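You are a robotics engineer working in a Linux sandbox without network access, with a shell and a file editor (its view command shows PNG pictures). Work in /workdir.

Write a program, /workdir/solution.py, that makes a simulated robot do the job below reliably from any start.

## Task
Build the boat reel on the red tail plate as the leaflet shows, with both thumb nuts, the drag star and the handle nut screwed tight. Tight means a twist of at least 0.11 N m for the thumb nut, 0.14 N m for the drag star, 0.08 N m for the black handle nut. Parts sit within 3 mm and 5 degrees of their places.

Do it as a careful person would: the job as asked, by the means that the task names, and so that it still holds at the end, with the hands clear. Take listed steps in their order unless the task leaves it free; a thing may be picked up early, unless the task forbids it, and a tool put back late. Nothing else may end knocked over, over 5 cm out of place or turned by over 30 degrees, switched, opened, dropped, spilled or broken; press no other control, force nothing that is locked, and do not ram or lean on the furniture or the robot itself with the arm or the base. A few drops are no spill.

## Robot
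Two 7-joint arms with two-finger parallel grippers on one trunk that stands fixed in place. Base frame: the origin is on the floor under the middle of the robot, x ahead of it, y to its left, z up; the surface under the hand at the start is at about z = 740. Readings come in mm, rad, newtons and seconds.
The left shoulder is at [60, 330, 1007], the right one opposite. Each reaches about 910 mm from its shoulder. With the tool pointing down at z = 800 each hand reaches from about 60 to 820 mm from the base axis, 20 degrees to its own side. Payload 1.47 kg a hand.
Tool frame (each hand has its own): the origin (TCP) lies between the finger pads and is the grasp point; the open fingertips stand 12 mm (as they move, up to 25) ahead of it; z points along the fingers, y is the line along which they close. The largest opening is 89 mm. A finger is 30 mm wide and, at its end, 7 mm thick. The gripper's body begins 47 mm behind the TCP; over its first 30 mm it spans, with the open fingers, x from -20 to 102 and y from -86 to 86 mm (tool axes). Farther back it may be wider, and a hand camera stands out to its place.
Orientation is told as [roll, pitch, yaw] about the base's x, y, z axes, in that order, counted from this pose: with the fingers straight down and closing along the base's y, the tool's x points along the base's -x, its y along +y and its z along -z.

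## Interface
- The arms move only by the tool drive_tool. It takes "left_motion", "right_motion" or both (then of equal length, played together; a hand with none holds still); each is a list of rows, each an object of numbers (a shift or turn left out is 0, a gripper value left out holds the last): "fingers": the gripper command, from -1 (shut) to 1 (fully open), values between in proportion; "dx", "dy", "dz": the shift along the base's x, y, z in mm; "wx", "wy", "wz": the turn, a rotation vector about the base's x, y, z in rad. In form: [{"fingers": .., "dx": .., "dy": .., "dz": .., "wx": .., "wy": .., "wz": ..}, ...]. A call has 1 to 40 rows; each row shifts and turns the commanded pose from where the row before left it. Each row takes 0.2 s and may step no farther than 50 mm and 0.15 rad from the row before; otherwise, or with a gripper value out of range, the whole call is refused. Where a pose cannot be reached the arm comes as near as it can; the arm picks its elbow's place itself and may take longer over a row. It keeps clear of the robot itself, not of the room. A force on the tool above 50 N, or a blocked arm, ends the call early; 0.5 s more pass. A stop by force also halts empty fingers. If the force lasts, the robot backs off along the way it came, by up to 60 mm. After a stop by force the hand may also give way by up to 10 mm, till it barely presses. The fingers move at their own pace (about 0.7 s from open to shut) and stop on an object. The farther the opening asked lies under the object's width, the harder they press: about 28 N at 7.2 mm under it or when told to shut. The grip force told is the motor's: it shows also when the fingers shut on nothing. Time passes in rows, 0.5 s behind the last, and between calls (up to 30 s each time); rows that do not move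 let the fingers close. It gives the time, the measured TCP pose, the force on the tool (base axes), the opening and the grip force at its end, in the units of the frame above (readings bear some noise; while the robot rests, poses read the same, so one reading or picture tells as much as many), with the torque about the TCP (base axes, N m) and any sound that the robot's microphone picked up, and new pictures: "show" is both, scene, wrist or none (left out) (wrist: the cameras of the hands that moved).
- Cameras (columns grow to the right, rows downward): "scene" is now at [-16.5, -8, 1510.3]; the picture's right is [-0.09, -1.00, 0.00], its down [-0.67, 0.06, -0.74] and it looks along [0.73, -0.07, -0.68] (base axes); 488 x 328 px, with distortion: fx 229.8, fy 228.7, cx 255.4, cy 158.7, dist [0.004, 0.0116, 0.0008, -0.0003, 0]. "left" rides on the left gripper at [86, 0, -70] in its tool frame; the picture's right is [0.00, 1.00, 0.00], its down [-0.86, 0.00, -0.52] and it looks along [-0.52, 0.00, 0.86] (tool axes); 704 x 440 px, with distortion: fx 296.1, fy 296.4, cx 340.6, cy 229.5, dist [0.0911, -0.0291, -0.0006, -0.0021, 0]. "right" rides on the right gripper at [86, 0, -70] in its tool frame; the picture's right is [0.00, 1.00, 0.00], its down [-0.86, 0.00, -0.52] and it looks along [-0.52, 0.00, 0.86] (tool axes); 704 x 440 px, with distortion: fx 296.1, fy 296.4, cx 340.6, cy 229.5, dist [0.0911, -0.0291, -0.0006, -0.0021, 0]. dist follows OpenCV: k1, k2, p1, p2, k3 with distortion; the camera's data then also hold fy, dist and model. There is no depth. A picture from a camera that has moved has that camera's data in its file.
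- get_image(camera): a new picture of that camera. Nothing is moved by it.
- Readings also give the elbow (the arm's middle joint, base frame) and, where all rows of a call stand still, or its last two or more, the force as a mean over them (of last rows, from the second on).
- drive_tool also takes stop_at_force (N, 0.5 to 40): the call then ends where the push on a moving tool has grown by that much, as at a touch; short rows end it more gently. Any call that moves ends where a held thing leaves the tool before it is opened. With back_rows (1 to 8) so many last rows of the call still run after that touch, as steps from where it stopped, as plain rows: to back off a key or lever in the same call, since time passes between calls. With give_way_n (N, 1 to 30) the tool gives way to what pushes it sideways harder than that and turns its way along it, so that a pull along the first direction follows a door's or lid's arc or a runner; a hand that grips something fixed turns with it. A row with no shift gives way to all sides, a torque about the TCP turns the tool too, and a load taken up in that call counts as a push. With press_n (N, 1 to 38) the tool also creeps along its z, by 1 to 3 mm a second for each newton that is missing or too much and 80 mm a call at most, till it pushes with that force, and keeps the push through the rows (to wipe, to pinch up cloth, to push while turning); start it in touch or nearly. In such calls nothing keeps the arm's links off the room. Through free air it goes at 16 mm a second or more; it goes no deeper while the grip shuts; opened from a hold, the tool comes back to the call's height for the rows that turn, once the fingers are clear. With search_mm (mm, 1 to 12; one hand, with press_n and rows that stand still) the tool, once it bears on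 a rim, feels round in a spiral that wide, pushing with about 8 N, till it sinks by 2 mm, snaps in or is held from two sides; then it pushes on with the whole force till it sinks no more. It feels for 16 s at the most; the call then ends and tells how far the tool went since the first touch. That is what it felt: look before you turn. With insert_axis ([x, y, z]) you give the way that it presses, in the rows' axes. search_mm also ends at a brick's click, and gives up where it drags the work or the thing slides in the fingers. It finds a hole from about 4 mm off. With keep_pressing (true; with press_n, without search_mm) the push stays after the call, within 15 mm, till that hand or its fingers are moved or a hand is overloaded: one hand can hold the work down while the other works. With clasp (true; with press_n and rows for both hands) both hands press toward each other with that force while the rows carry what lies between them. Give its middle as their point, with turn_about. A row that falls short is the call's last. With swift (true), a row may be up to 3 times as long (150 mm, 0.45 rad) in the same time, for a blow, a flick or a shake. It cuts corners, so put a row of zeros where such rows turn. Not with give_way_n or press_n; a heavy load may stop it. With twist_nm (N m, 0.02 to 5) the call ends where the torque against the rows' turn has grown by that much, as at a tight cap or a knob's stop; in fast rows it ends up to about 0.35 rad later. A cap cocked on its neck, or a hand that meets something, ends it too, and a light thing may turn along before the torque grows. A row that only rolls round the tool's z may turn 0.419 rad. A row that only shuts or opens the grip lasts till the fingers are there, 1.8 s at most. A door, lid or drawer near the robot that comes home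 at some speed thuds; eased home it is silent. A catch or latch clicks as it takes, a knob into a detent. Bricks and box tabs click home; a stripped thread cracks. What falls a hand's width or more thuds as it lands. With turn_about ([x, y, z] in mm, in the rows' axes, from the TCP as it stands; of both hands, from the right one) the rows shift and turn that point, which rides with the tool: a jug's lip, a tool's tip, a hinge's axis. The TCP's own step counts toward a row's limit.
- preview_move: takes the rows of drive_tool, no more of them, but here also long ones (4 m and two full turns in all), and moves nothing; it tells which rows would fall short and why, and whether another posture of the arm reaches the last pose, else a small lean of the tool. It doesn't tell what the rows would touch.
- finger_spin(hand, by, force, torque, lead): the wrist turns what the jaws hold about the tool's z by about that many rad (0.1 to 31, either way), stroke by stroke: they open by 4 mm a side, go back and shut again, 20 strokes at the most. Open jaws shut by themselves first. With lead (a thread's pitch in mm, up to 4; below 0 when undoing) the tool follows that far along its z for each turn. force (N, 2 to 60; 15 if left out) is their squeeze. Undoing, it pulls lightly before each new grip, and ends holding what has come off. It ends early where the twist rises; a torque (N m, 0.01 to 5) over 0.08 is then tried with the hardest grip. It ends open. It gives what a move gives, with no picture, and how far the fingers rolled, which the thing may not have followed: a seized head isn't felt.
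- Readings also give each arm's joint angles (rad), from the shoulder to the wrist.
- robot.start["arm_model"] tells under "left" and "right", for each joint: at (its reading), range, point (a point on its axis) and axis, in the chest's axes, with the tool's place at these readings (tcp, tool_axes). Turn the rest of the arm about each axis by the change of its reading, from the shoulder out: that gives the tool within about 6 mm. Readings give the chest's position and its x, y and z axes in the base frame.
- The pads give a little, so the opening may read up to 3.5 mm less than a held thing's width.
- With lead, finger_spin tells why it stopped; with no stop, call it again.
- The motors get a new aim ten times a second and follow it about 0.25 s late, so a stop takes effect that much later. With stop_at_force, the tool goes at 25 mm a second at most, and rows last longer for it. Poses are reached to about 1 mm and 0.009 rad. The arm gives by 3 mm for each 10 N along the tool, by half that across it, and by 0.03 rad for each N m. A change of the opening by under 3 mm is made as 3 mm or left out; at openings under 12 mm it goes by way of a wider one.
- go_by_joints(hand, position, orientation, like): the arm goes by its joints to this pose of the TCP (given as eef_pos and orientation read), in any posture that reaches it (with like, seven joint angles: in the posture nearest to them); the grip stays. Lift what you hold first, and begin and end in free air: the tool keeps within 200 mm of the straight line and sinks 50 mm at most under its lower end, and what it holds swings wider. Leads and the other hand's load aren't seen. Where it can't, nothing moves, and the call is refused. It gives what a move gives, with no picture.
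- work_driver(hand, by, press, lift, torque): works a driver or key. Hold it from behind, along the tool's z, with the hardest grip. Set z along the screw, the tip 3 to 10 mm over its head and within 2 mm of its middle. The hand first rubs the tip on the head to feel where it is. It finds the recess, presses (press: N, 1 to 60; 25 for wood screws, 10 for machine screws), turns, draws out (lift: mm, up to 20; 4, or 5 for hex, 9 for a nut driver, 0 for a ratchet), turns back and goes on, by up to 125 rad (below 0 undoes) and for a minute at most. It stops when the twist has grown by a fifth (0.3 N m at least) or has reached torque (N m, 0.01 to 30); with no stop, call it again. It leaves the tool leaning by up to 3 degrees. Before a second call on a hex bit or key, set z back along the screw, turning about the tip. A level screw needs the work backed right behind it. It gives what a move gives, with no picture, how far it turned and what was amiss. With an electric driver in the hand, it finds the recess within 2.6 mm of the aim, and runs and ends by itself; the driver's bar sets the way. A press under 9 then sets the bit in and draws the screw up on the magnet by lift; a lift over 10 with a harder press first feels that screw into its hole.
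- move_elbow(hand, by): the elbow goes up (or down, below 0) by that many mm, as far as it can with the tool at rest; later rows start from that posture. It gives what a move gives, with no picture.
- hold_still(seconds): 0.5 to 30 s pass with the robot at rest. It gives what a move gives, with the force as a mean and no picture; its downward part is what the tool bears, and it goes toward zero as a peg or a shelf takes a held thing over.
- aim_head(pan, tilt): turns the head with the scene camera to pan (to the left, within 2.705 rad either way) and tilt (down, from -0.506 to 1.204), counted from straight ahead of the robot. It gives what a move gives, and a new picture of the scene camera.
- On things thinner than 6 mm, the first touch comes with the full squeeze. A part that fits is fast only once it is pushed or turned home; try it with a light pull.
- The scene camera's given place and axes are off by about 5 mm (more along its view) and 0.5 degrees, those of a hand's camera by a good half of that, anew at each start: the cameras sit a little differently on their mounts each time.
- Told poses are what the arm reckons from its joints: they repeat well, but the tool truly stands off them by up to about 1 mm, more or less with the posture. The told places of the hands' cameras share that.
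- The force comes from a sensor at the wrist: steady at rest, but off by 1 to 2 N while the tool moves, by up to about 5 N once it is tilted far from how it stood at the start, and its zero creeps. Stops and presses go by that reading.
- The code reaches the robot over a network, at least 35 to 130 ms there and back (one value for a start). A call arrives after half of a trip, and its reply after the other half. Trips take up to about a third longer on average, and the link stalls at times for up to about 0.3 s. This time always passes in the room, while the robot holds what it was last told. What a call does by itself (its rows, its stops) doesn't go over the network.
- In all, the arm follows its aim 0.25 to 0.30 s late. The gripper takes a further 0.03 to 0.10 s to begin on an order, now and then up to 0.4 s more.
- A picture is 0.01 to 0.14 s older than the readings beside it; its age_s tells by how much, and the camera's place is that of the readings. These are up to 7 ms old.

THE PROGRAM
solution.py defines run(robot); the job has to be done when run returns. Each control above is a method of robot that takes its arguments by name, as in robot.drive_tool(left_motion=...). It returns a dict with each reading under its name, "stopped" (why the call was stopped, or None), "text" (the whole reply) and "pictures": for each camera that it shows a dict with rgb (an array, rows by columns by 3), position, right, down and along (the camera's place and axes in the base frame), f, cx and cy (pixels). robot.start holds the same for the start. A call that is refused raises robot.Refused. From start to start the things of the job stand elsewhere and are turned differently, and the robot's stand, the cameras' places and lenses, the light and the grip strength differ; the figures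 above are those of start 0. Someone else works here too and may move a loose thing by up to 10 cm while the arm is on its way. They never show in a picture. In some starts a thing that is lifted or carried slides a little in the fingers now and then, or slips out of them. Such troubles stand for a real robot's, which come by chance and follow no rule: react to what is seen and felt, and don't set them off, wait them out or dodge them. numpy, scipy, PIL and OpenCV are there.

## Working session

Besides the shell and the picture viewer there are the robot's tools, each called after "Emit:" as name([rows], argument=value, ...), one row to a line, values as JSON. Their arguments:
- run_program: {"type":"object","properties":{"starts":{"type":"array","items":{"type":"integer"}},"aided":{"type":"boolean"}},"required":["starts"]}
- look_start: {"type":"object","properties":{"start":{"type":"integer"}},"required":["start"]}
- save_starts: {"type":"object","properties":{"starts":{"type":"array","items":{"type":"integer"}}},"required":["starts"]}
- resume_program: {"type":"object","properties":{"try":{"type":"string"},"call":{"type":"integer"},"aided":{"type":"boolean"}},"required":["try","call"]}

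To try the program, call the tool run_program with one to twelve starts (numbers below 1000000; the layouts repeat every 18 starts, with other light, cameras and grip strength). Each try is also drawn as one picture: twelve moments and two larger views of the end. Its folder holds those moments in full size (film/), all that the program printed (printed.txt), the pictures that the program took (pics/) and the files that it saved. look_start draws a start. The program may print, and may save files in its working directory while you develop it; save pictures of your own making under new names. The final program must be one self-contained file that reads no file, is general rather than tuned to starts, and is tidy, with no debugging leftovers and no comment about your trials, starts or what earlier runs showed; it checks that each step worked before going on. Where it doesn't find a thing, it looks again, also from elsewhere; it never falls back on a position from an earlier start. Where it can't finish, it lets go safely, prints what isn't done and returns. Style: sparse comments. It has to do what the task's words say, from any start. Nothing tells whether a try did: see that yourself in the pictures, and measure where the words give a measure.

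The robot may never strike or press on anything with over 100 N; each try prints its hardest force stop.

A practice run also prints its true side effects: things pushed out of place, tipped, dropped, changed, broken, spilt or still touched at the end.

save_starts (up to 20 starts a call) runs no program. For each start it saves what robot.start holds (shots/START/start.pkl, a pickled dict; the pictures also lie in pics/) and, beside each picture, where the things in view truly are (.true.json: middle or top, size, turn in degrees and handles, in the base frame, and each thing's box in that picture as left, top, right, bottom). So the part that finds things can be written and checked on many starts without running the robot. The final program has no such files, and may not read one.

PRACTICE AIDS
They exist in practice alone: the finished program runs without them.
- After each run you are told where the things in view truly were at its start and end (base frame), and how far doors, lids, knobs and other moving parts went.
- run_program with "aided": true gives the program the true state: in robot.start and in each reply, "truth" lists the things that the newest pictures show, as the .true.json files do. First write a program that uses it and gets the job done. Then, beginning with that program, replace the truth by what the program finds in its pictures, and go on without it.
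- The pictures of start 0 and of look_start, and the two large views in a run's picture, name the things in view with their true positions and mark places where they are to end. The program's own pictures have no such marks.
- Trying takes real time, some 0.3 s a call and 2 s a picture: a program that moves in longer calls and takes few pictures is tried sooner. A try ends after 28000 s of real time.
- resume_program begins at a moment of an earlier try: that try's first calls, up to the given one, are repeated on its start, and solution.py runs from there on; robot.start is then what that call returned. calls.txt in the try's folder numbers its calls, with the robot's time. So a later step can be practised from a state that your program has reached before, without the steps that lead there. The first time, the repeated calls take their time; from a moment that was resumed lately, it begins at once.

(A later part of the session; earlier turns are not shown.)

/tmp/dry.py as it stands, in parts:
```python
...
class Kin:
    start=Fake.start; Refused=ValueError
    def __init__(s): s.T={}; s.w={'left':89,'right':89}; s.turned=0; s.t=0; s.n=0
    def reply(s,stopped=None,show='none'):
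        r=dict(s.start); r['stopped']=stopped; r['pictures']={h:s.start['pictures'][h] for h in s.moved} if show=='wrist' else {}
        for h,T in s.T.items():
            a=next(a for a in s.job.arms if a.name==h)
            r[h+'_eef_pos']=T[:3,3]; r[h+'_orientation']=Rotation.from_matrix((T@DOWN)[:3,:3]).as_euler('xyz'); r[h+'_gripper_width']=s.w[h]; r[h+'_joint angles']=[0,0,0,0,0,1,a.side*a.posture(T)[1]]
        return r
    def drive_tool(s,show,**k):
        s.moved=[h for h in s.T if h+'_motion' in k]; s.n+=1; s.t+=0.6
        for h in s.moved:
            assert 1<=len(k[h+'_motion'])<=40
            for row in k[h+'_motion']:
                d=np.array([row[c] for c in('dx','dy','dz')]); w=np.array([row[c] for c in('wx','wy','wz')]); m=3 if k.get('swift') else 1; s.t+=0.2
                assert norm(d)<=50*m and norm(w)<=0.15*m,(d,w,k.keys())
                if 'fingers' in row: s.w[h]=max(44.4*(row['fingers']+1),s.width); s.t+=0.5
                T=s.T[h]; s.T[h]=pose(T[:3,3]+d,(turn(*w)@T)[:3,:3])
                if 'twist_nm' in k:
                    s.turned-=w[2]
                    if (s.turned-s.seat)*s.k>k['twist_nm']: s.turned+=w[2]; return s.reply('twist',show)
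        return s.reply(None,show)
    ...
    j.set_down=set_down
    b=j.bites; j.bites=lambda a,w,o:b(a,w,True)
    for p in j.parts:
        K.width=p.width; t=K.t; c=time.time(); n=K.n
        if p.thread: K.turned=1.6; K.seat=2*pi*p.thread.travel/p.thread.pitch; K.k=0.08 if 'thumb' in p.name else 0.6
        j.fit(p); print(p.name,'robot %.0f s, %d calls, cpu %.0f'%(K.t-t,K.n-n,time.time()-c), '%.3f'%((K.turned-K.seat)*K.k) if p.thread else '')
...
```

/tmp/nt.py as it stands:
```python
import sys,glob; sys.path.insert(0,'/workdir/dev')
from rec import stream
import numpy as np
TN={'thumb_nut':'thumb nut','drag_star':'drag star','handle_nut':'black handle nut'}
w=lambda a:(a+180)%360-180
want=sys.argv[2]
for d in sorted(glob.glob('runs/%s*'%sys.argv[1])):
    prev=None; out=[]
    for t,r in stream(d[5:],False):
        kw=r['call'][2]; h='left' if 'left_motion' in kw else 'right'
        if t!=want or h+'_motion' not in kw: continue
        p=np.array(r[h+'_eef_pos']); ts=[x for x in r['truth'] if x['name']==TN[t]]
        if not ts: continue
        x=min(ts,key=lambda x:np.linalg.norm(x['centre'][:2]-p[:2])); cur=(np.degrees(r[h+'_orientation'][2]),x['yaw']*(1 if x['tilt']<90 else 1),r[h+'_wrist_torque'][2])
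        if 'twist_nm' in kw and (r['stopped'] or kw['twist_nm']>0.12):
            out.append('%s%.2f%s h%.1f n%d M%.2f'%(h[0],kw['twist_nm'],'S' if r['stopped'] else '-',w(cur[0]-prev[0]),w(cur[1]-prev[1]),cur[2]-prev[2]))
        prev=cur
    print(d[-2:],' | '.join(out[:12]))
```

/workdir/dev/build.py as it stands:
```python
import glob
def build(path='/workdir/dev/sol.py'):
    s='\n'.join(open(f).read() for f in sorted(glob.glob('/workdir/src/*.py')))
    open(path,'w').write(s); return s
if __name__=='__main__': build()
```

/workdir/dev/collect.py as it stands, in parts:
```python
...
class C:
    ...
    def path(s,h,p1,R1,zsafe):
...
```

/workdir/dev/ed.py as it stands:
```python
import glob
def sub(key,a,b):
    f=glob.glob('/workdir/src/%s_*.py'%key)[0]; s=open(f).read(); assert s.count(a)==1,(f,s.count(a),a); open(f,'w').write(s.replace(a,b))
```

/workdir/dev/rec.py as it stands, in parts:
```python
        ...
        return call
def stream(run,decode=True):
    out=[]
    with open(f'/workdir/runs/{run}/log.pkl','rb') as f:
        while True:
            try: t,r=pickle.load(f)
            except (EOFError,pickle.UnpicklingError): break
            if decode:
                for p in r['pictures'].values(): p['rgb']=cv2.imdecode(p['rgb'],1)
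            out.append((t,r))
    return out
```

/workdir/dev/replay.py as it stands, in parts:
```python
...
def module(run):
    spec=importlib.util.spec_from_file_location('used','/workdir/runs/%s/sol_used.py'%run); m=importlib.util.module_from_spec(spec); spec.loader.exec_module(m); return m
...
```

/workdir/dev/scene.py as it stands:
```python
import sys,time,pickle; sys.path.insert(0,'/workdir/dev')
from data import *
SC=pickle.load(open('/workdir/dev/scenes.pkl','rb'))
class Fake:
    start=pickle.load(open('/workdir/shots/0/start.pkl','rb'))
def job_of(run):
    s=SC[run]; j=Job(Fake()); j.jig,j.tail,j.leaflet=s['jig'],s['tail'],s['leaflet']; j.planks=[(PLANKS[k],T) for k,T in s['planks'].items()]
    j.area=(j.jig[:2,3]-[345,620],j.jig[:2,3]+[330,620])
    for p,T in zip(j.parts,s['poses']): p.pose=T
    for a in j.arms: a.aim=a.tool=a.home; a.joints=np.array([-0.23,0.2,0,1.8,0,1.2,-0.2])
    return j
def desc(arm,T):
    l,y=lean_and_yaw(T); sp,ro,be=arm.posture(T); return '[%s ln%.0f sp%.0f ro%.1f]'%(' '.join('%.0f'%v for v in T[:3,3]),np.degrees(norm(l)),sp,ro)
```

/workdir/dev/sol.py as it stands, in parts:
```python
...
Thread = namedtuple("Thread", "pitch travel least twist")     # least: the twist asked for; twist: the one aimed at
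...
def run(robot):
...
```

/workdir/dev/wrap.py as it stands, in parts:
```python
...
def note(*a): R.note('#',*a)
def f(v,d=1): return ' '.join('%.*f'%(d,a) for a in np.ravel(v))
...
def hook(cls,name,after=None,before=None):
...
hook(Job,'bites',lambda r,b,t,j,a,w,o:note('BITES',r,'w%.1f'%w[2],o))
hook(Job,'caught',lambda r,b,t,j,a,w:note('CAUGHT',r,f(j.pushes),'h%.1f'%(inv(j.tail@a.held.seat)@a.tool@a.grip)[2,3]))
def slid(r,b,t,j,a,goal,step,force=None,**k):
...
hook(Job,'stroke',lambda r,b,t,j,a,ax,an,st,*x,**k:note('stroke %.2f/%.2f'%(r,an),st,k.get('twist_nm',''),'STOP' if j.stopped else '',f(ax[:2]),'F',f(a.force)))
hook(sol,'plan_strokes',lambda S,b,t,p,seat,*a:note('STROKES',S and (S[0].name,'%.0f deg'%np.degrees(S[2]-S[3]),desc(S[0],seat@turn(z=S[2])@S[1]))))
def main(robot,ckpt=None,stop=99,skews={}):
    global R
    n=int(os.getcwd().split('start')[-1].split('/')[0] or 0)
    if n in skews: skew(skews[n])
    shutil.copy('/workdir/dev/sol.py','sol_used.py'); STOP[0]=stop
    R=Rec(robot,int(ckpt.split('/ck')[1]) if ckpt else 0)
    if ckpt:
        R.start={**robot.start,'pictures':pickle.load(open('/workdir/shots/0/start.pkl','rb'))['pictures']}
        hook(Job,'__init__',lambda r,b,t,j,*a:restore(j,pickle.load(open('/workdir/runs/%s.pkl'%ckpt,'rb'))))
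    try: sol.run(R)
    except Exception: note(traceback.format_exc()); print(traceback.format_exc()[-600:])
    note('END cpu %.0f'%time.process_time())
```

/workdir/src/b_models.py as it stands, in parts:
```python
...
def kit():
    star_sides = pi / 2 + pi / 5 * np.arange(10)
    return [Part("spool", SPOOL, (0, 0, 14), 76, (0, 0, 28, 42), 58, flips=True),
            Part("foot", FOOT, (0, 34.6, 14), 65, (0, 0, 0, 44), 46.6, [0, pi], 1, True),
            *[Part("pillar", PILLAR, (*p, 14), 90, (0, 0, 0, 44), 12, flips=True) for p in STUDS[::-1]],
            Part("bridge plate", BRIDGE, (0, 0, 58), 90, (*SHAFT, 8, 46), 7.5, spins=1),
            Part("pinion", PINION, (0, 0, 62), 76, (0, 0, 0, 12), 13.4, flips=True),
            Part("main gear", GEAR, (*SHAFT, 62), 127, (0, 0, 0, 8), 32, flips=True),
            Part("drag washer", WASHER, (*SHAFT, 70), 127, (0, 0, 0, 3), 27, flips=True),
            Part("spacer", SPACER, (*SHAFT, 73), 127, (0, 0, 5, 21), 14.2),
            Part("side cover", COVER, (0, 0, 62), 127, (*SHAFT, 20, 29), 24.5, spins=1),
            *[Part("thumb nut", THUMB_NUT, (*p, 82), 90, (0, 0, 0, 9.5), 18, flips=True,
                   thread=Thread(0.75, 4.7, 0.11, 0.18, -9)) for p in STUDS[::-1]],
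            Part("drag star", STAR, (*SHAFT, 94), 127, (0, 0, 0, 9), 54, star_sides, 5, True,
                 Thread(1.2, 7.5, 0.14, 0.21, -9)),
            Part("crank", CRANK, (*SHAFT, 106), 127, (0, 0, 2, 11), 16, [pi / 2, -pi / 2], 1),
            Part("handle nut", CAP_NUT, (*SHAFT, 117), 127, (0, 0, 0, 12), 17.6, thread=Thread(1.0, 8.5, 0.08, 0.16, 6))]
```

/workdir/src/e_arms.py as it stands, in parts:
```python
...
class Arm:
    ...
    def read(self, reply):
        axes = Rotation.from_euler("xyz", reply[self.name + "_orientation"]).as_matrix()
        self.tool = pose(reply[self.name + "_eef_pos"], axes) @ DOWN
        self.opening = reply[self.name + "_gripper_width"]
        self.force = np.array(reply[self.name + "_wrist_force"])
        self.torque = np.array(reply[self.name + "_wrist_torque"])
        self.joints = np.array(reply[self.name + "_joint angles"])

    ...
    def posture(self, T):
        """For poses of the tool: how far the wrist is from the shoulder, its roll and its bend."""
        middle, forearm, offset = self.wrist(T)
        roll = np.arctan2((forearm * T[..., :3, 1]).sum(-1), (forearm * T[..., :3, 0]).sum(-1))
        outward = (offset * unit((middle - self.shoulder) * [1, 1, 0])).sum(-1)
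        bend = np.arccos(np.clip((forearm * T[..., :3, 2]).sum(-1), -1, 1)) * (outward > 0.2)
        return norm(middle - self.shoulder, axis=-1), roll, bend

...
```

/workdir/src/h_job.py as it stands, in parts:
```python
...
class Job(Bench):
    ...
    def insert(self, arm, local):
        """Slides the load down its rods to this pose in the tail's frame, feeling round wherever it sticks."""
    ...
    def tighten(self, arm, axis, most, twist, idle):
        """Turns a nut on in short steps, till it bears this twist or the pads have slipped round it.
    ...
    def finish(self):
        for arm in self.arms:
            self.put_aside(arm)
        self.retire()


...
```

```bash
cd /workdir; cat > /tmp/e2.py <<'EOF'
import sys; sys.path.insert(0,'/workdir/dev')
from ed import sub
sub('b','"pitch travel least twist clear")','"pitch travel least twist clear", defaults=[-np.inf])')
sub('b','0.18, -9))','0.18))')
sub('b','0.21, -9))','0.21))')
sub('h','''                angle, borne = self.tighten(arm, seat[:3, 3], yaw - last, thread.twist, idle)
                seated = borne > BEARING
                tries += seated
''','''                angle, twist = self.tighten(arm, seat[:3, 3], yaw - last, thread.twist, idle)
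                seated, borne = twist > BEARING, max(borne, twist)
                tries += seated
''')
sub('h','< 0.5 * pi else 0.28','< 0.8 * pi else 0.28')
sub('h','''    try:
        job.build()
        print("The reel is built.")
    except (Stuck, robot.Refused) as reason:
        print(f"Stopped: {reason}. Not fitted:", ", ".join(p.name for p in job.parts if p not in job.built) or "none")
    job.finish()
''','''    try:
        job.build()
        print("The reel is built.")
    except Exception as reason:
        print(f"Stopped: {reason}. Not fitted:", ", ".join(p.name for p in job.parts if p not in job.built) or "none")
    try:
        job.finish()
    except Exception as reason:
        print(f"The hands could not be taken clear: {reason}")
''')
EOF
python3 /tmp/e2.py; python3 dev/build.py
python3 - <<'EOF'
s=open('/tmp/dry.py').read()
s=s.replace("""r[h+'_joint angles']=[0,0,0,0,0,1,a.side*a.posture(T)[1]]""","""r[h+'_joint angles']=[0,0,0,0,0,1,a.side*a.posture(T)[1]]; r[h+'_wrist_torque']=[0,0,min(s.slip,max(0.02,(s.turned-s.seat)*s.k))*(s.w[h]<=s.width)]""")
s=s.replace("s.turned=0; s.t=0;","s.turned=0; s.seat=0; s.k=0; s.slip=1; s.t=0;")
s=s.replace("""                if 'twist_nm' in k:
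                    s.turned-=w[2]
                    if (s.turned-s.seat)*s.k>k['twist_nm']""","""                if s.k and s.w[h]<=s.width and s.job.arms[h=='right'].held is None:
                    s.turned-=w[2]
                    if 'twist_nm' in k and (s.turned-s.seat)*s.k>k['twist_nm']""")
s=s.replace("K.seat=2*pi*p.thread.travel/p.thread.pitch; K.k=0.08 if 'thumb' in p.name else 0.6","K.seat=2*pi*(6.95 if 'handle' in p.name else 5.92); K.k,K.slip={'t':(0.32,0.15),'d':(0.55,9),'h':(9,0.2)}[p.name[0]]")
s=s.replace("    b=j.bites;","""    ps=sol.plan_strokes
    def pl(*a,ps=ps):
        r=ps(*a); print('   strokes',r[0].name,(a[1]@r[1])[:3,3].round(1),np.degrees(r[2]-r[3]).round()); return r
    if '1' in run[-1]: sol.plan_strokes=pl
    b=j.bites;""")
open('/tmp/dry.py','w').write(s)
EOF
time python3 /tmp/dry.py
```

```text
Traceback (most recent call last):
  File "/tmp/dry.py", line 3, in <module>
    from scene import *
  File "/workdir/dev/scene.py", line 2, in <module>
    from data import *
  File "/workdir/dev/data.py", line 3, in <module>
    from sol import *
  File "/workdir/dev/sol.py", line 11, in <module>
    from scipy.spatial.transform import Rotation
  File "scipy/spatial/_ckdtree.pyx", line 11, in init scipy.spatial._ckdtree
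  File "/tmp/nt.py", line 6, in <module>
    want=sys.argv[2]
         ~~~~~~~~^^^
IndexError: list index out of range

real	0m0.335s
user	0m0.317s
sys	0m0.062s
```

```bash
cd /workdir; mv /tmp/nt.py /tmp/nuts.py; rm -rf /tmp/__pycache__; time python3 /tmp/dry.py
```

```text
spool robot 30 s, 12 calls, cpu 10 
foot robot 57 s, 23 calls, cpu 5 
pillar robot 37 s, 12 calls, cpu 4 
pillar robot 37 s, 13 calls, cpu 3 
bridge plate robot 27 s, 11 calls, cpu 1 
pinion robot 24 s, 11 calls, cpu 1 
main gear robot 31 s, 12 calls, cpu 1 
drag washer robot 29 s, 12 calls, cpu 3 
spacer robot 33 s, 13 calls, cpu 1 
side cover robot 32 s, 12 calls, cpu 1 
   strokes right [626.  -50.  861.1] 120.0
The thumb nut bears 0.15 N m.
thumb nut robot 193 s, 109 calls, cpu 5 0.562
   strokes right [554.  -50.4 861.1] 120.0
The thumb nut bears 0.15 N m.
thumb nut robot 191 s, 109 calls, cpu 5 0.561
   strokes right [590.1 -73.2 868.2] 225.0
The drag star bears 0.24 N m.
drag star robot 144 s, 62 calls, cpu 1 0.240
crank robot 25 s, 11 calls, cpu 0 
   strokes left [590.1 -73.2 900.1] 225.0
The handle nut bears 0.20 N m.
handle nut robot 141 s, 64 calls, cpu 1 0.852
crank 0.6
crank 0.2
crank 0
[]
spool robot 32 s, 12 calls, cpu 10 
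foot robot 33 s, 13 calls, cpu 1 
pillar robot 33 s, 12 calls, cpu 6 
pillar robot 33 s, 12 calls, cpu 2 
bridge plate robot 27 s, 11 calls, cpu 2 
pinion robot 25 s, 11 calls, cpu 3 
main gear robot 35 s, 13 calls, cpu 4 
drag washer robot 29 s, 12 calls, cpu 3 
spacer robot 30 s, 12 calls, cpu 1 
side cover robot 32 s, 12 calls, cpu 2 
   strokes right [729.8 -48.8 862.9] 98.0
The thumb nut bears 0.15 N m.
thumb nut robot 234 s, 134 calls, cpu 8 0.566
   strokes right [654.4 -48.8 861.2] 120.0
The thumb nut bears 0.15 N m.
thumb nut robot 193 s, 109 calls, cpu 5 0.561
   strokes right [690.4 -71.8 868.3] 225.0
The drag star bears 0.25 N m.
drag star robot 169 s, 72 calls, cpu 2 0.246
crank robot 25 s, 11 calls, cpu 0 
   strokes right [690.4 -71.8 900.2] 225.0
The handle nut bears 0.20 N m.
handle nut robot 139 s, 63 calls, cpu 1 0.843
crank 0.6
crank 0.2
crank 0
[]
real	1m33.190s
user	1m32.417s
sys	0m1.125s
```

```bash
cd /workdir; python3 - <<'EOF'
import sys; sys.path.insert(0,'dev')
from ed import sub
sub('b','Thread(1.0, 8.5, 0.08, 0.16, 6)','Thread(1.0, 8, 0.08, 0.16, 6)')
s=open('dev/wrap.py').read()
s=s.replace("note('CAUGHT',r,f(j.pushes),","note('CAUGHT',r,")
s=s.replace("shutil.copy('/workdir/dev/sol.py','sol_used.py'); ","")
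s=s.replace("hook(sol,'plan_strokes'","""hook(Job,'tighten',lambda r,b,t,j,*a:note('TIGHTEN %.2f rad %.3f'%r))
def traced(name):
    g=getattr(Job,name)
    def h(j):
        try: return g(j)
        except Exception: note(traceback.format_exc()); raise
    setattr(Job,name,h)
traced('build'); traced('finish')
hook(sol,'plan_strokes'""")
open('dev/wrap.py','w').write(s)
EOF
cat > dev/mkself.py <<'EOF'
"""Writes a self-contained solution.py with the logging wrapper embedded."""
import sys; sys.path.insert(0,'/workdir/dev')
from build import build
sol=build(); rec=open('/workdir/dev/rec.py').read(); wrap=open('/workdir/dev/wrap.py').read().replace("sys.path.insert(0,'/workdir/dev')\n","")
rec=rec[:rec.index('def stream')]
a=wrap.index('    if ckpt:\n'); b=wrap.index('    try: sol.run(R)'); wrap=wrap[:a]+wrap[b:]
open('/workdir/solution.py','w').write(f'''import os, sys, types
for k in ('OMP_NUM_THREADS','OPENBLAS_NUM_THREADS'): os.environ[k]='1'
def load(name, source):
    sys.modules[name] = module = types.ModuleType(name)
    exec(compile(source, name, 'exec'), module.__dict__)
    return module
load('sol', {sol!r})
load('rec', {rec!r})
wrap = load('wrap', {wrap!r})
def run(robot): wrap.main(robot,{sys.argv[1] if sys.argv[1:] else ''})
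''')
EOF
python3 dev/mkself.py; cd /tmp && python3 -c "
import importlib.util as u
s=u.spec_from_file_location('solution','/workdir/solution.py'); m=u.module_from_spec(s); s.loader.exec_module(m); print(m.wrap.sol.Job, m.wrap.Rec)"; df -h /workdir | tail -1; du -sh /workdir/runs; free -m
```

```text
<class 'sol.Job'> <class 'rec.Rec'>
/dev/vda        252G  5.4G   76G   7% /
3.7G	/workdir/runs
               total        used        free      shared  buff/cache   available
Mem:            3984         418        3382          13         420        3566
Swap:              0           0           0
```

Emit:
run_program(starts=[54,55,56,57,58,59,61,63,68,71], aided=false)

```text
start 54: the program ran to its end; ended at 1427 s after 684 calls; force stops 0; side effects: none; picture: runs/022_start54/film.png
truly, at the start (base frame, mm): yellow spool middle [559.0, 186.0, 761.0], turned 78.0 degrees; frame pillar middle [847.0, 340.0, 762.0], turned -47.0 degrees; frame pillar middle [782.0, 122.0, 762.0], turned -158.0 degrees; reel foot middle [648.0, 147.0, 752.0], turned -90.0 degrees; bridge plate middle [756.0, 370.0, 794.0], turned -90.0 degrees; steel pinion middle [640.0, 487.0, 746.0], turned -13.0 degrees; brass main gear middle [582.0, 319.0, 744.0], turned 66.0 degrees; black drag washer middle [642.0, -90.0, 760.0], turned -90.0 degrees; brass spacer middle [756.0, -202.0, 762.0], turned 32.0 degrees; red side cover middle [754.0, -117.0, 767.0], turned -90.0 degrees; crank handle middle [745.0, -295.0, 769.0], turned -90.0 degrees; thumb nut middle [721.0, -374.0, 745.0], turned -134.0 degrees; thumb nut middle [576.0, -126.0, 745.0], turned 38.0 degrees; drag star middle [546.0, -1.0, 744.0], turned 81.0 degrees; black handle nut middle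 [668.0, -327.0, 760.0], turned 148.0 degrees
truly, at the end (base frame, mm): yellow spool middle [690.0, 49.0, 787.0], turned 176.0 degrees; frame pillar middle [729.0, 48.0, 788.0], turned -49.0 degrees; reel foot middle [690.0, 87.0, 788.0], turned -90.0 degrees; bridge plate middle [690.0, 50.0, 844.0], turned -91.0 degrees; red side cover middle [690.0, 50.0, 829.0], turned -91.0 degrees; crank handle middle [679.0, 26.0, 876.0], turned -90.0 degrees; thumb nut middle [729.0, 49.0, 839.0], turned -151.0 degrees; thumb nut middle [651.0, 50.0, 839.0], turned 108.0 degrees; drag star middle [690.0, 28.0, 851.0], turned 105.0 degrees; black handle nut middle [690.0, 26.0, 877.0], turned 174.0 degrees; frame board middle [710.0, 295.0, 758.0], turned -90.0 degrees; drive board middle [710.0, -195.0, 751.0], turned -90.0 degrees
The thumb nut bears 0.14 N m.
The thumb nut bears 0.14 N m.
The drag star bears 0.22 N m.
The handle nut bears 0.19 N m.
The reel is built.

start 55: the program ran to its end; ended at 1494 s after 708 calls; force stops 0; side effects: none; picture: runs/022_start55/film.png
truly, at the start (base frame, mm): yellow spool middle [749.0, 265.0, 761.0], turned -173.0 degrees; frame pillar middle [701.0, 132.0, 774.0], turned 155.0 degrees; frame pillar middle [477.0, 183.0, 762.0], turned -26.0 degrees; reel foot middle [478.0, 257.0, 748.0], turned 177.0 degrees; bridge plate middle [656.0, 270.0, 794.0], turned -90.0 degrees; steel pinion middle [484.0, -5.0, 746.0], turned -20.0 degrees; brass main gear middle [554.0, 70.0, 756.0], turned 119.0 degrees; black drag washer middle [534.0, -194.0, 760.0], turned -88.0 degrees; brass spacer middle [653.0, -484.0, 750.0], turned -43.0 degrees; red side cover middle [647.0, -217.0, 767.0],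 turned -88.0 degrees; crank handle middle [643.0, -396.0, 769.0], turned -88.0 degrees; thumb nut middle [559.0, -262.0, 757.0], turned -78.0 degrees; thumb nut middle [338.0, -345.0, 745.0], turned -55.0 degrees; drag star middle [567.0, -324.0, 756.0], turned -38.0 degrees; black handle nut middle [496.0, -362.0, 748.0], turned -117.0 degrees; drive board middle [605.0, -297.0, 751.0], turned -88.0 degrees
truly, at the end (base frame, mm): yellow spool middle [591.0, -49.0, 787.0], turned 70.0 degrees; reel foot middle [591.0, -12.0, 788.0], turned -91.0 degrees; bridge plate middle [591.0, -49.0, 844.0], turned -91.0 degrees; brass spacer middle [591.0, -72.0, 835.0], turned 8.0 degrees; red side cover middle [591.0, -49.0, 829.0], turned -91.0 degrees; crank handle middle [580.0, -72.0, 876.0], turned -91.0 degrees; thumb nut middle [552.0, -49.0, 839.0], turned -35.0 degrees; drag star middle [593.0, -71.0, 851.0], turned 39.0 degrees; black handle nut middle [591.0, -72.0, 877.0], turned -38.0 degrees; drive board middle [605.0, -297.0, 751.0], turned -88.0 degrees; frame board middle [610.0, 195.0, 758.0], turned -90.0 degrees
The thumb nut bears 0.13 N m.
The thumb nut bears 0.13 N m.
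The drag star bears 0.24 N m.
The handle nut bears 0.20 N m.
The reel is built.

start 56: the program ran to its end; ended at 1575 s after 762 calls; force stops 0; side effects: none; picture: runs/022_start56/film.png
truly, at the start (base frame, mm): yellow spool middle [623.0, 200.0, 773.0], turned -75.0 degrees; frame pillar middle [777.0, 353.0, 762.0], turned 92.0 degrees; frame pillar middle [756.0, 114.0, 774.0], turned 165.0 degrees; reel foot middle [751.0, 205.0, 760.0], turned 1.0 degrees; bridge plate middle [706.0, 320.0, 794.0], turned -90.0 degrees; steel pinion middle [748.0, 81.0, 746.0], turned 60.0 degrees; brass main gear middle [446.0, 112.0, 744.0], turned 46.0 degrees; black drag washer middle [599.0, -124.0, 760.0], turned -90.0 degrees; brass spacer middle [527.0, -356.0, 750.0], turned 30.0 degrees; red side cover middle [711.0, -150.0, 767.0], turned -90.0 degrees; crank handle middle [703.0, -328.0, 769.0], turned -90.0 degrees; thumb nut middle [507.0, 100.0, 745.0], turned -83.0 degrees; thumb nut middle [512.0, -152.0, 745.0], turned 65.0 degrees; drag star middle [554.0, -274.0, 750.0], turned -164.0 degrees; black handle nut middle [603.0, -441.0, 748.0], turned -178.0 degrees; tail plate middle [640.0, -6.0, 797.0], turned -90.0 degrees
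truly, at the end (base frame, mm): yellow spool middle [641.0, 0.0, 787.0], turned -126.0 degrees; frame pillar middle [602.0, 0.0, 788.0], turned -177.0 degrees; reel foot middle [641.0, 37.0, 788.0], turned -90.0 degrees; bridge plate middle [641.0, 0.0, 844.0], turned -91.0 degrees; red side cover middle [641.0, 0.0, 829.0], turned -91.0 degrees; crank handle middle [630.0, -23.0, 876.0], turned -92.0 degrees; thumb nut middle [679.0, -1.0, 839.0], turned -94.0 degrees; thumb nut middle [601.0, 0.0, 839.0], turned 27.0 degrees; drag star middle [643.0, -24.0, 851.0], turned -14.0 degrees; black handle nut middle [641.0, -23.0, 877.0], turned -45.0 degrees; frame board middle [660.0, 245.0, 758.0], turned -90.0 degrees; drive board middle [667.0, -228.0, 751.0], turned -90.0 degrees
The thumb nut bears 0.17 N m.
The thumb nut bears 0.18 N m.
The drag star bears 0.24 N m.
The handle nut bears 0.23 N m.
The reel is built.

start 57: the program ran to its end; ended at 1760 s after 880 calls; force stops 0; side effects: none; picture: runs/022_start57/film.png
truly, at the start (base frame, mm): yellow spool middle [568.0, 58.0, 761.0], turned -17.0 degrees; frame pillar middle [862.0, 235.0, 762.0], turned 142.0 degrees; frame pillar middle [703.0, 134.0, 774.0], turned 135.0 degrees; reel foot middle [586.0, 234.0, 762.0], turned 149.0 degrees; bridge plate middle [756.0, 320.0, 794.0], turned -90.0 degrees; steel pinion middle [659.0, 373.0, 758.0], turned -129.0 degrees; brass main gear middle [719.0, 175.0, 756.0], turned -13.0 degrees; black drag washer middle [642.0, -140.0, 760.0], turned -90.0 degrees; brass spacer middle [729.0, -95.0, 755.0], turned -156.0 degrees; red side cover middle [637.0, -431.0, 755.0], turned 2.0 degrees; crank handle middle [745.0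, -345.0, 769.0], turned -90.0 degrees; thumb nut middle [776.0, -142.0, 757.0], turned 142.0 degrees; thumb nut middle [577.0, -155.0, 745.0], turned 160.0 degrees; drag star middle [668.0, -242.0, 756.0], turned -129.0 degrees; black handle nut middle [806.0, -269.0, 760.0], turned -6.0 degrees; drive board middle [710.0, -245.0, 751.0], turned -90.0 degrees
truly, at the end (base frame, mm): yellow spool middle [689.0, 0.0, 787.0], turned 41.0 degrees; reel foot middle [689.0, 38.0, 788.0], turned -89.0 degrees; bridge plate middle [689.0, 1.0, 844.0], turned -90.0 degrees; brass spacer middle [690.0, -23.0, 836.0], turned -169.0 degrees; red side cover middle [689.0, 1.0, 829.0], turned -90.0 degrees; crank handle middle [678.0, -22.0, 876.0], turned -91.0 degrees; thumb nut middle [650.0, 0.0, 839.0], turned -169.0 degrees; thumb nut middle [728.0, 1.0, 839.0], turned -154.0 degrees; drag star middle [687.0, -24.0, 851.0], turned -151.0 degrees; black handle nut middle [689.0, -23.0, 877.0], turned 105.0 degrees; frame board middle [710.0, 245.0, 758.0], turned -90.0 degrees; drive board middle [709.0, -244.0, 751.0], turned -90.0 degrees
The thumb nut bears 0.14 N m.
The thumb nut bears 0.13 N m.
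The drag star bears 0.24 N m.
The handle nut bears 0.20 N m.
The reel is built.

start 58: the program ran to its end; ended at 1660 s after 767 calls; force stops 1, the hardest at 52 N; side effects: boat tipped; picture: runs/022_start58/film.png
truly, at the start (base frame, mm): yellow spool middle [583.0, 131.0, 773.0], turned -4.0 degrees; frame pillar middle [523.0, 121.0, 762.0], turned 58.0 degrees; frame pillar middle [764.0, 42.0, 762.0], turned 1.0 degrees; reel foot middle [553.0, 287.0, 759.0], turned -180.0 degrees; bridge plate middle [706.0, 320.0, 794.0], turned -90.0 degrees; steel pinion middle [800.0, 355.0, 746.0], turned -156.0 degrees; brass main gear middle [873.0, 315.0, 744.0], turned 102.0 degrees; black drag washer middle [592.0, -140.0, 760.0], turned -90.0 degrees; brass spacer middle [545.0, -275.0, 755.0], turned 151.0 degrees; red side cover middle [708.0, -193.0, 767.0], turned 21.0 degrees; crank handle middle [695.0, -345.0, 769.0], turned -90.0 degrees; thumb nut middle [741.0, -385.0, 749.0], turned -180.0 degrees; thumb nut middle [683.0, -399.0, 745.0], turned 61.0 degrees; drag star middle [478.0, -94.0, 744.0], turned 166.0 degrees; black handle nut middle [522.0, -409.0, 748.0], turned 83.0 degrees; frame board middle [660.0, 245.0, 758.0], turned -90.0 degrees
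truly, at the end (base frame, mm): yellow spool middle [777.0, -95.0, 786.0], turned -173.0 degrees; frame pillar middle [764.0, -95.0, 823.0], turned 5.0 degrees; reel foot middle [812.0, -91.0, 799.0], turned -174.0 degrees; bridge plate middle [783.0, -150.0, 787.0], turned -174.0 degrees; brass spacer middle [760.0, -144.0, 779.0], turned 6.0 degrees; red side cover middle [782.0, -135.0, 787.0], turned -174.0 degrees; crank handle middle [772.0, -184.0, 773.0], turned 5.0 degrees; thumb nut middle [769.0, -146.0, 824.0], turned 6.0 degrees; drag star middle [761.0, -159.0, 782.0], turned -174.0 degrees; black handle nut middle [765.0, -191.0, 780.0], turned -174.0 degrees; drive board middle [649.0, -277.0, 751.0], turned -96.0 degrees; frame board middle [660.0, 245.0, 758.0], turned -90.0 degrees
The thumb nut bears 0.12 N m.
The thumb nut bears 0.11 N m.
The drag star bears 0.24 N m.
The handle nut bears 0.00 N m.
Stopped: the handle nut can't be found. Not fitted: handle nut

start 59: the program ran to its end; ended at 1397 s after 746 calls; force stops 0; side effects: none; picture: runs/022_start59/film.png
truly, at the start (base frame, mm): yellow spool middle [489.0, 335.0, 768.0], turned -134.0 degrees; frame pillar middle [488.0, 144.0, 762.0], turned -88.0 degrees; frame pillar middle [695.0, 87.0, 774.0], turned -76.0 degrees; reel foot middle [479.0, 203.0, 762.0], turned 41.0 degrees; bridge plate middle [656.0, 270.0, 794.0], turned -90.0 degrees; steel pinion middle [691.0, -23.0, 746.0], turned 121.0 degrees; brass main gear middle [744.0, 14.0, 744.0], turned -65.0 degrees; black drag washer middle [542.0, -190.0, 760.0], turned -90.0 degrees; brass spacer middle [599.0, -444.0, 755.0], turned 98.0 degrees; red side cover middle [629.0, -217.0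, 767.0], turned 1.0 degrees; crank handle middle [645.0, -395.0, 769.0], turned -90.0 degrees; thumb nut middle [430.0, -191.0, 745.0], turned 89.0 degrees; thumb nut middle [669.0, -469.0, 745.0], turned 21.0 degrees; drag star middle [704.0, -324.0, 756.0], turned 21.0 degrees; black handle nut middle [498.0, -376.0, 748.0], turned -54.0 degrees; frame board middle [610.0, 195.0, 758.0], turned -90.0 degrees
truly, at the end (base frame, mm): yellow spool middle [590.0, -50.0, 787.0], turned 94.0 degrees; bridge plate middle [590.0, -50.0, 844.0], turned -90.0 degrees; red side cover middle [590.0, -50.0, 829.0], turned -90.0 degrees; crank handle middle [645.0, -395.0, 769.0], turned -90.0 degrees; drag star middle [704.0, -324.0, 756.0], turned 21.0 degrees; black handle nut middle [498.0, -376.0, 748.0], turned -54.0 degrees; drive board middle [610.0, -295.0, 751.0], turned -90.0 degrees; frame board middle [610.0, 195.0, 758.0], turned -90.0 degrees
The thumb nut bears 0.12 N m.
The thumb nut bears 0.11 N m.
Stopped: the thumb nut can't be found. Not fitted: thumb nut, drag star, crank, handle nut

start 61: the program ran to its end; ended at 1672 s after 844 calls; force stops 0; side effects: none; picture: runs/022_start61/film.png
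truly, at the start (base frame, mm): yellow spool middle [505.0, -153.0, 761.0], turned 161.0 degrees; frame pillar middle [692.0, 84.0, 774.0], turned 24.0 degrees; frame pillar middle [774.0, -97.0, 762.0], turned -144.0 degrees; reel foot middle [503.0, 236.0, 762.0], turned -118.0 degrees; bridge plate middle [687.0, 231.0, 794.0], turned -85.0 degrees; steel pinion middle [765.0, -146.0, 746.0], turned -125.0 degrees; brass main gear middle [803.0, 179.0, 744.0], turned 71.0 degrees; black drag washer middle [594.0, -231.0, 760.0], turned -89.0 degrees; brass spacer middle [517.0, -281.0, 750.0], turned 90.0 degrees; red side cover middle [712.0, -330.0, 767.0], turned -173.0 degrees; crank handle middle [702.0, -433.0, 769.0], turned -89.0 degrees; thumb nut middle [603.0, -527.0, 745.0], turned -114.0 degrees; thumb nut middle [683.0, -218.0, 757.0], turned 57.0 degrees; drag star middle [753.0, -525.0, 744.0], turned 13.0 degrees; black handle nut middle [549.0, -459.0, 749.0], turned -95.0 degrees; frame board middle [647.0, 153.0, 758.0], turned -85.0 degrees
truly, at the end (base frame, mm): yellow spool middle [641.0, -99.0, 787.0], turned -111.0 degrees; frame pillar middle [602.0, -99.0, 788.0], turned 165.0 degrees; reel foot middle [642.0, -62.0, 788.0], turned -91.0 degrees; red side cover middle [641.0, -99.0, 829.0], turned -91.0 degrees; crank handle middle [630.0, -122.0, 876.0], turned -91.0 degrees; thumb nut middle [602.0, -99.0, 839.0], turned 165.0 degrees; drag star middle [640.0, -121.0, 851.0], turned 108.0 degrees; black handle nut middle [641.0, -123.0, 877.0], turned 66.0 degrees; drive board middle [664.0, -334.0, 751.0], turned -89.0 degrees; frame board middle [647.0, 153.0, 758.0], turned -85.0 degrees; tail plate middle [641.0, -106.0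, 797.0], turned -91.0 degrees; reel jig middle [640.0, -100.0, 751.0], turned -90.0 degrees
The thumb nut bears 0.13 N m.
The thumb nut bears 0.13 N m.
The drag star bears 0.23 N m.
The handle nut bears 0.17 N m.
The reel is built.

start 63: the program ran to its end; ended at 1523 s after 770 calls; force stops 0; side effects: none; picture: runs/022_start63/film.png
truly, at the start (base frame, mm): yellow spool middle [551.0, 94.0, 761.0], turned -43.0 degrees; frame pillar middle [706.0, 94.0, 774.0], turned -178.0 degrees; frame pillar middle [719.0, 38.0, 762.0], turned 88.0 degrees; reel foot middle [625.0, 262.0, 774.0], turned 45.0 degrees; bridge plate middle [756.0, 270.0, 794.0], turned -90.0 degrees; steel pinion middle [706.0, 427.0, 746.0], turned -46.0 degrees; brass main gear middle [813.0, -96.0, 744.0], turned -55.0 degrees; black drag washer middle [642.0, -190.0, 760.0], turned -90.0 degrees; brass spacer middle [549.0, -192.0, 750.0], turned 47.0 degrees; red side cover middle [754.0, -217.0, 767.0], turned -90.0 degrees; crank handle middle [745.0, -395.0, 769.0], turned -90.0 degrees; thumb nut middle [681.0, -488.0, 745.0], turned 115.0 degrees; thumb nut middle [723.0, -439.0, 749.0], turned -175.0 degrees; drag star middle [914.0, -301.0, 744.0], turned -82.0 degrees; black handle nut middle [578.0, -330.0, 748.0], turned -170.0 degrees
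truly, at the end (base frame, mm): yellow spool middle [691.0, -50.0, 787.0], turned 40.0 degrees; red side cover middle [691.0, -50.0, 829.0], turned -91.0 degrees; crank handle middle [745.0, -395.0, 769.0], turned -90.0 degrees; drag star middle [914.0, -301.0, 744.0], turned -82.0 degrees; black handle nut middle [578.0, -330.0, 748.0], turned -170.0 degrees; drive board middle [710.0, -295.0, 751.0], turned -90.0 degrees; frame board middle [710.0, 195.0, 758.0], turned -90.0 degrees
The thumb nut bears 0.11 N m.
The thumb nut bears 0.09 N m.
Stopped: the thumb nut can't be found. Not fitted: thumb nut, drag star, crank, handle nut

start 68: the program ran to its end; ended at 865 s after 338 calls; force stops 0; side effects: none; picture: runs/022_start68/film.png
truly, at the start (base frame, mm): yellow spool middle [461.0, 114.0, 761.0], turned -10.0 degrees; frame pillar middle [682.0, 142.0, 774.0], turned 163.0 degrees; frame pillar middle [656.0, 348.0, 762.0], turned 55.0 degrees; reel foot middle [550.0, 359.0, 762.0], turned -2.0 degrees; bridge plate middle [656.0, 270.0, 794.0], turned -90.0 degrees; steel pinion middle [740.0, 229.0, 746.0], turned -19.0 degrees; brass main gear middle [746.0, 129.0, 744.0], turned 162.0 degrees; black drag washer middle [542.0, -190.0, 760.0], turned -90.0 degrees; brass spacer middle [482.0, -322.0, 749.0], turned -93.0 degrees; red side cover middle [654.0, -217.0, 767.0], turned -90.0 degrees; crank handle middle [645.0, -395.0, 769.0], turned -90.0 degrees; thumb nut middle [481.0, -109.0, 745.0], turned -135.0 degrees; thumb nut middle [753.0, -294.0, 745.0], turned 166.0 degrees; drag star middle [726.0, -39.0, 744.0], turned -128.0 degrees; black handle nut middle [544.0, -452.0, 748.0], turned -143.0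 degrees; tail plate middle [590.0, -56.0, 797.0], turned -90.0 degrees
truly, at the end (base frame, mm): frame pillar middle [550.0, -51.0, 788.0], turned 74.0 degrees; bridge plate middle [590.0, -50.0, 845.0], turned -89.0 degrees; brass spacer middle [434.0, -1.0, 749.0], turned -50.0 degrees; red side cover middle [654.0, -217.0, 767.0], turned -90.0 degrees; crank handle middle [645.0, -395.0, 769.0], turned -90.0 degrees; thumb nut middle [481.0, -109.0, 745.0], turned -135.0 degrees; drag star middle [726.0, -39.0, 744.0], turned -128.0 degrees; black handle nut middle [544.0, -452.0, 748.0], turned -143.0 degrees; drive board middle [610.0, -295.0, 751.0], turned -90.0 degrees; frame board middle [610.0, 195.0, 758.0], turned -90.0 degrees
Stopped: the spacer won't go into its place. Not fitted: spacer, side cover, thumb nut, thumb nut, drag star, crank, handle nut

start 71: the program ran to its end; ended at 1508 s after 691 calls; force stops 0; side effects: none; picture: runs/022_start71/film.png
truly, at the start (base frame, mm): yellow spool middle [475.0, 168.0, 761.0], turned -164.0 degrees; frame pillar middle [553.0, 60.0, 762.0], turned 41.0 degrees; frame pillar middle [743.0, 316.0, 762.0], turned -89.0 degrees; reel foot middle [501.0, 334.0, 762.0], turned 160.0 degrees; bridge plate middle [656.0, 280.0, 794.0], turned -88.0 degrees; steel pinion middle [678.0, 116.0, 758.0], turned 121.0 degrees; brass main gear middle [686.0, 67.0, 754.0], turned 131.0 degrees; black drag washer middle [542.0, -190.0, 760.0], turned -90.0 degrees; brass spacer middle [721.0, -40.0, 750.0], turned 37.0 degrees; red side cover middle [681.0, -179.0, 765.0], turned 93.0 degrees; crank handle middle [645.0, -395.0, 769.0], turned -90.0 degrees; thumb nut middle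 [796.0, -335.0, 745.0], turned 63.0 degrees; thumb nut middle [463.0, -99.0, 745.0], turned 72.0 degrees; drag star middle [394.0, -450.0, 744.0], turned 124.0 degrees; black handle nut middle [454.0, -150.0, 748.0], turned 7.0 degrees; frame board middle [612.0, 203.0, 758.0], turned -88.0 degrees
truly, at the end (base frame, mm): yellow spool middle [590.0, -51.0, 787.0], turned -157.0 degrees; reel foot middle [591.0, -13.0, 788.0], turned -91.0 degrees; bridge plate middle [590.0, -50.0, 844.0], turned -91.0 degrees; brass spacer middle [590.0, -74.0, 835.0], turned 39.0 degrees; red side cover middle [590.0, -50.0, 829.0], turned -91.0 degrees; crank handle middle [579.0, -74.0, 876.0], turned -90.0 degrees; thumb nut middle [551.0, -50.0, 839.0], turned 122.0 degrees; thumb nut middle [629.0, -51.0, 839.0], turned 78.0 degrees; drag star middle [588.0, -76.0, 851.0], turned -132.0 degrees; black handle nut middle [590.0, -74.0, 877.0], turned 23.0 degrees; drive board middle [610.0, -295.0, 751.0], turned -90.0 degrees; frame board middle [612.0, 203.0, 758.0], turned -88.0 degrees
The thumb nut bears 0.14 N m.
The thumb nut bears 0.12 N m.
The drag star bears 0.22 N m.
The handle nut bears 0.18 N m.
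The reel is built.
```

```bash
cd /workdir; for d in runs/022*; do echo $d; cat $d/printed.txt | head -12 | cut -c1-200; done
```

```text
runs/022_start54
The thumb nut bears 0.14 N m.
The thumb nut bears 0.14 N m.
The drag star bears 0.22 N m.
The handle nut bears 0.19 N m.
The reel is built.
runs/022_start55
The thumb nut bears 0.13 N m.
The thumb nut bears 0.13 N m.
The drag star bears 0.24 N m.
The handle nut bears 0.20 N m.
The reel is built.
runs/022_start56
The thumb nut bears 0.17 N m.
The thumb nut bears 0.18 N m.
The drag star bears 0.24 N m.
The handle nut bears 0.23 N m.
The reel is built.
runs/022_start57
The thumb nut bears 0.14 N m.
The thumb nut bears 0.13 N m.
The drag star bears 0.24 N m.
The handle nut bears 0.20 N m.
The reel is built.
runs/022_start58
The thumb nut bears 0.12 N m.
The thumb nut bears 0.11 N m.
The drag star bears 0.24 N m.
The handle nut bears 0.00 N m.
Stopped: the handle nut can't be found. Not fitted: handle nut
runs/022_start59
The thumb nut bears 0.12 N m.
The thumb nut bears 0.11 N m.
Stopped: the thumb nut can't be found. Not fitted: thumb nut, drag star, crank, handle nut
runs/022_start61
The thumb nut bears 0.13 N m.
The thumb nut bears 0.13 N m.
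The drag star bears 0.23 N m.
The handle nut bears 0.17 N m.
The reel is built.
runs/022_start63
The thumb nut bears 0.11 N m.
The thumb nut bears 0.09 N m.
Stopped: the thumb nut can't be found. Not fitted: thumb nut, drag star, crank, handle nut
runs/022_start68
Stopped: the spacer won't go into its place. Not fitted: spacer, side cover, thumb nut, thumb nut, drag star, crank, handle nut
runs/022_start71
The thumb nut bears 0.14 N m.
The thumb nut bears 0.12 N m.
The drag star bears 0.22 N m.
The handle nut bears 0.18 N m.
The reel is built.
```

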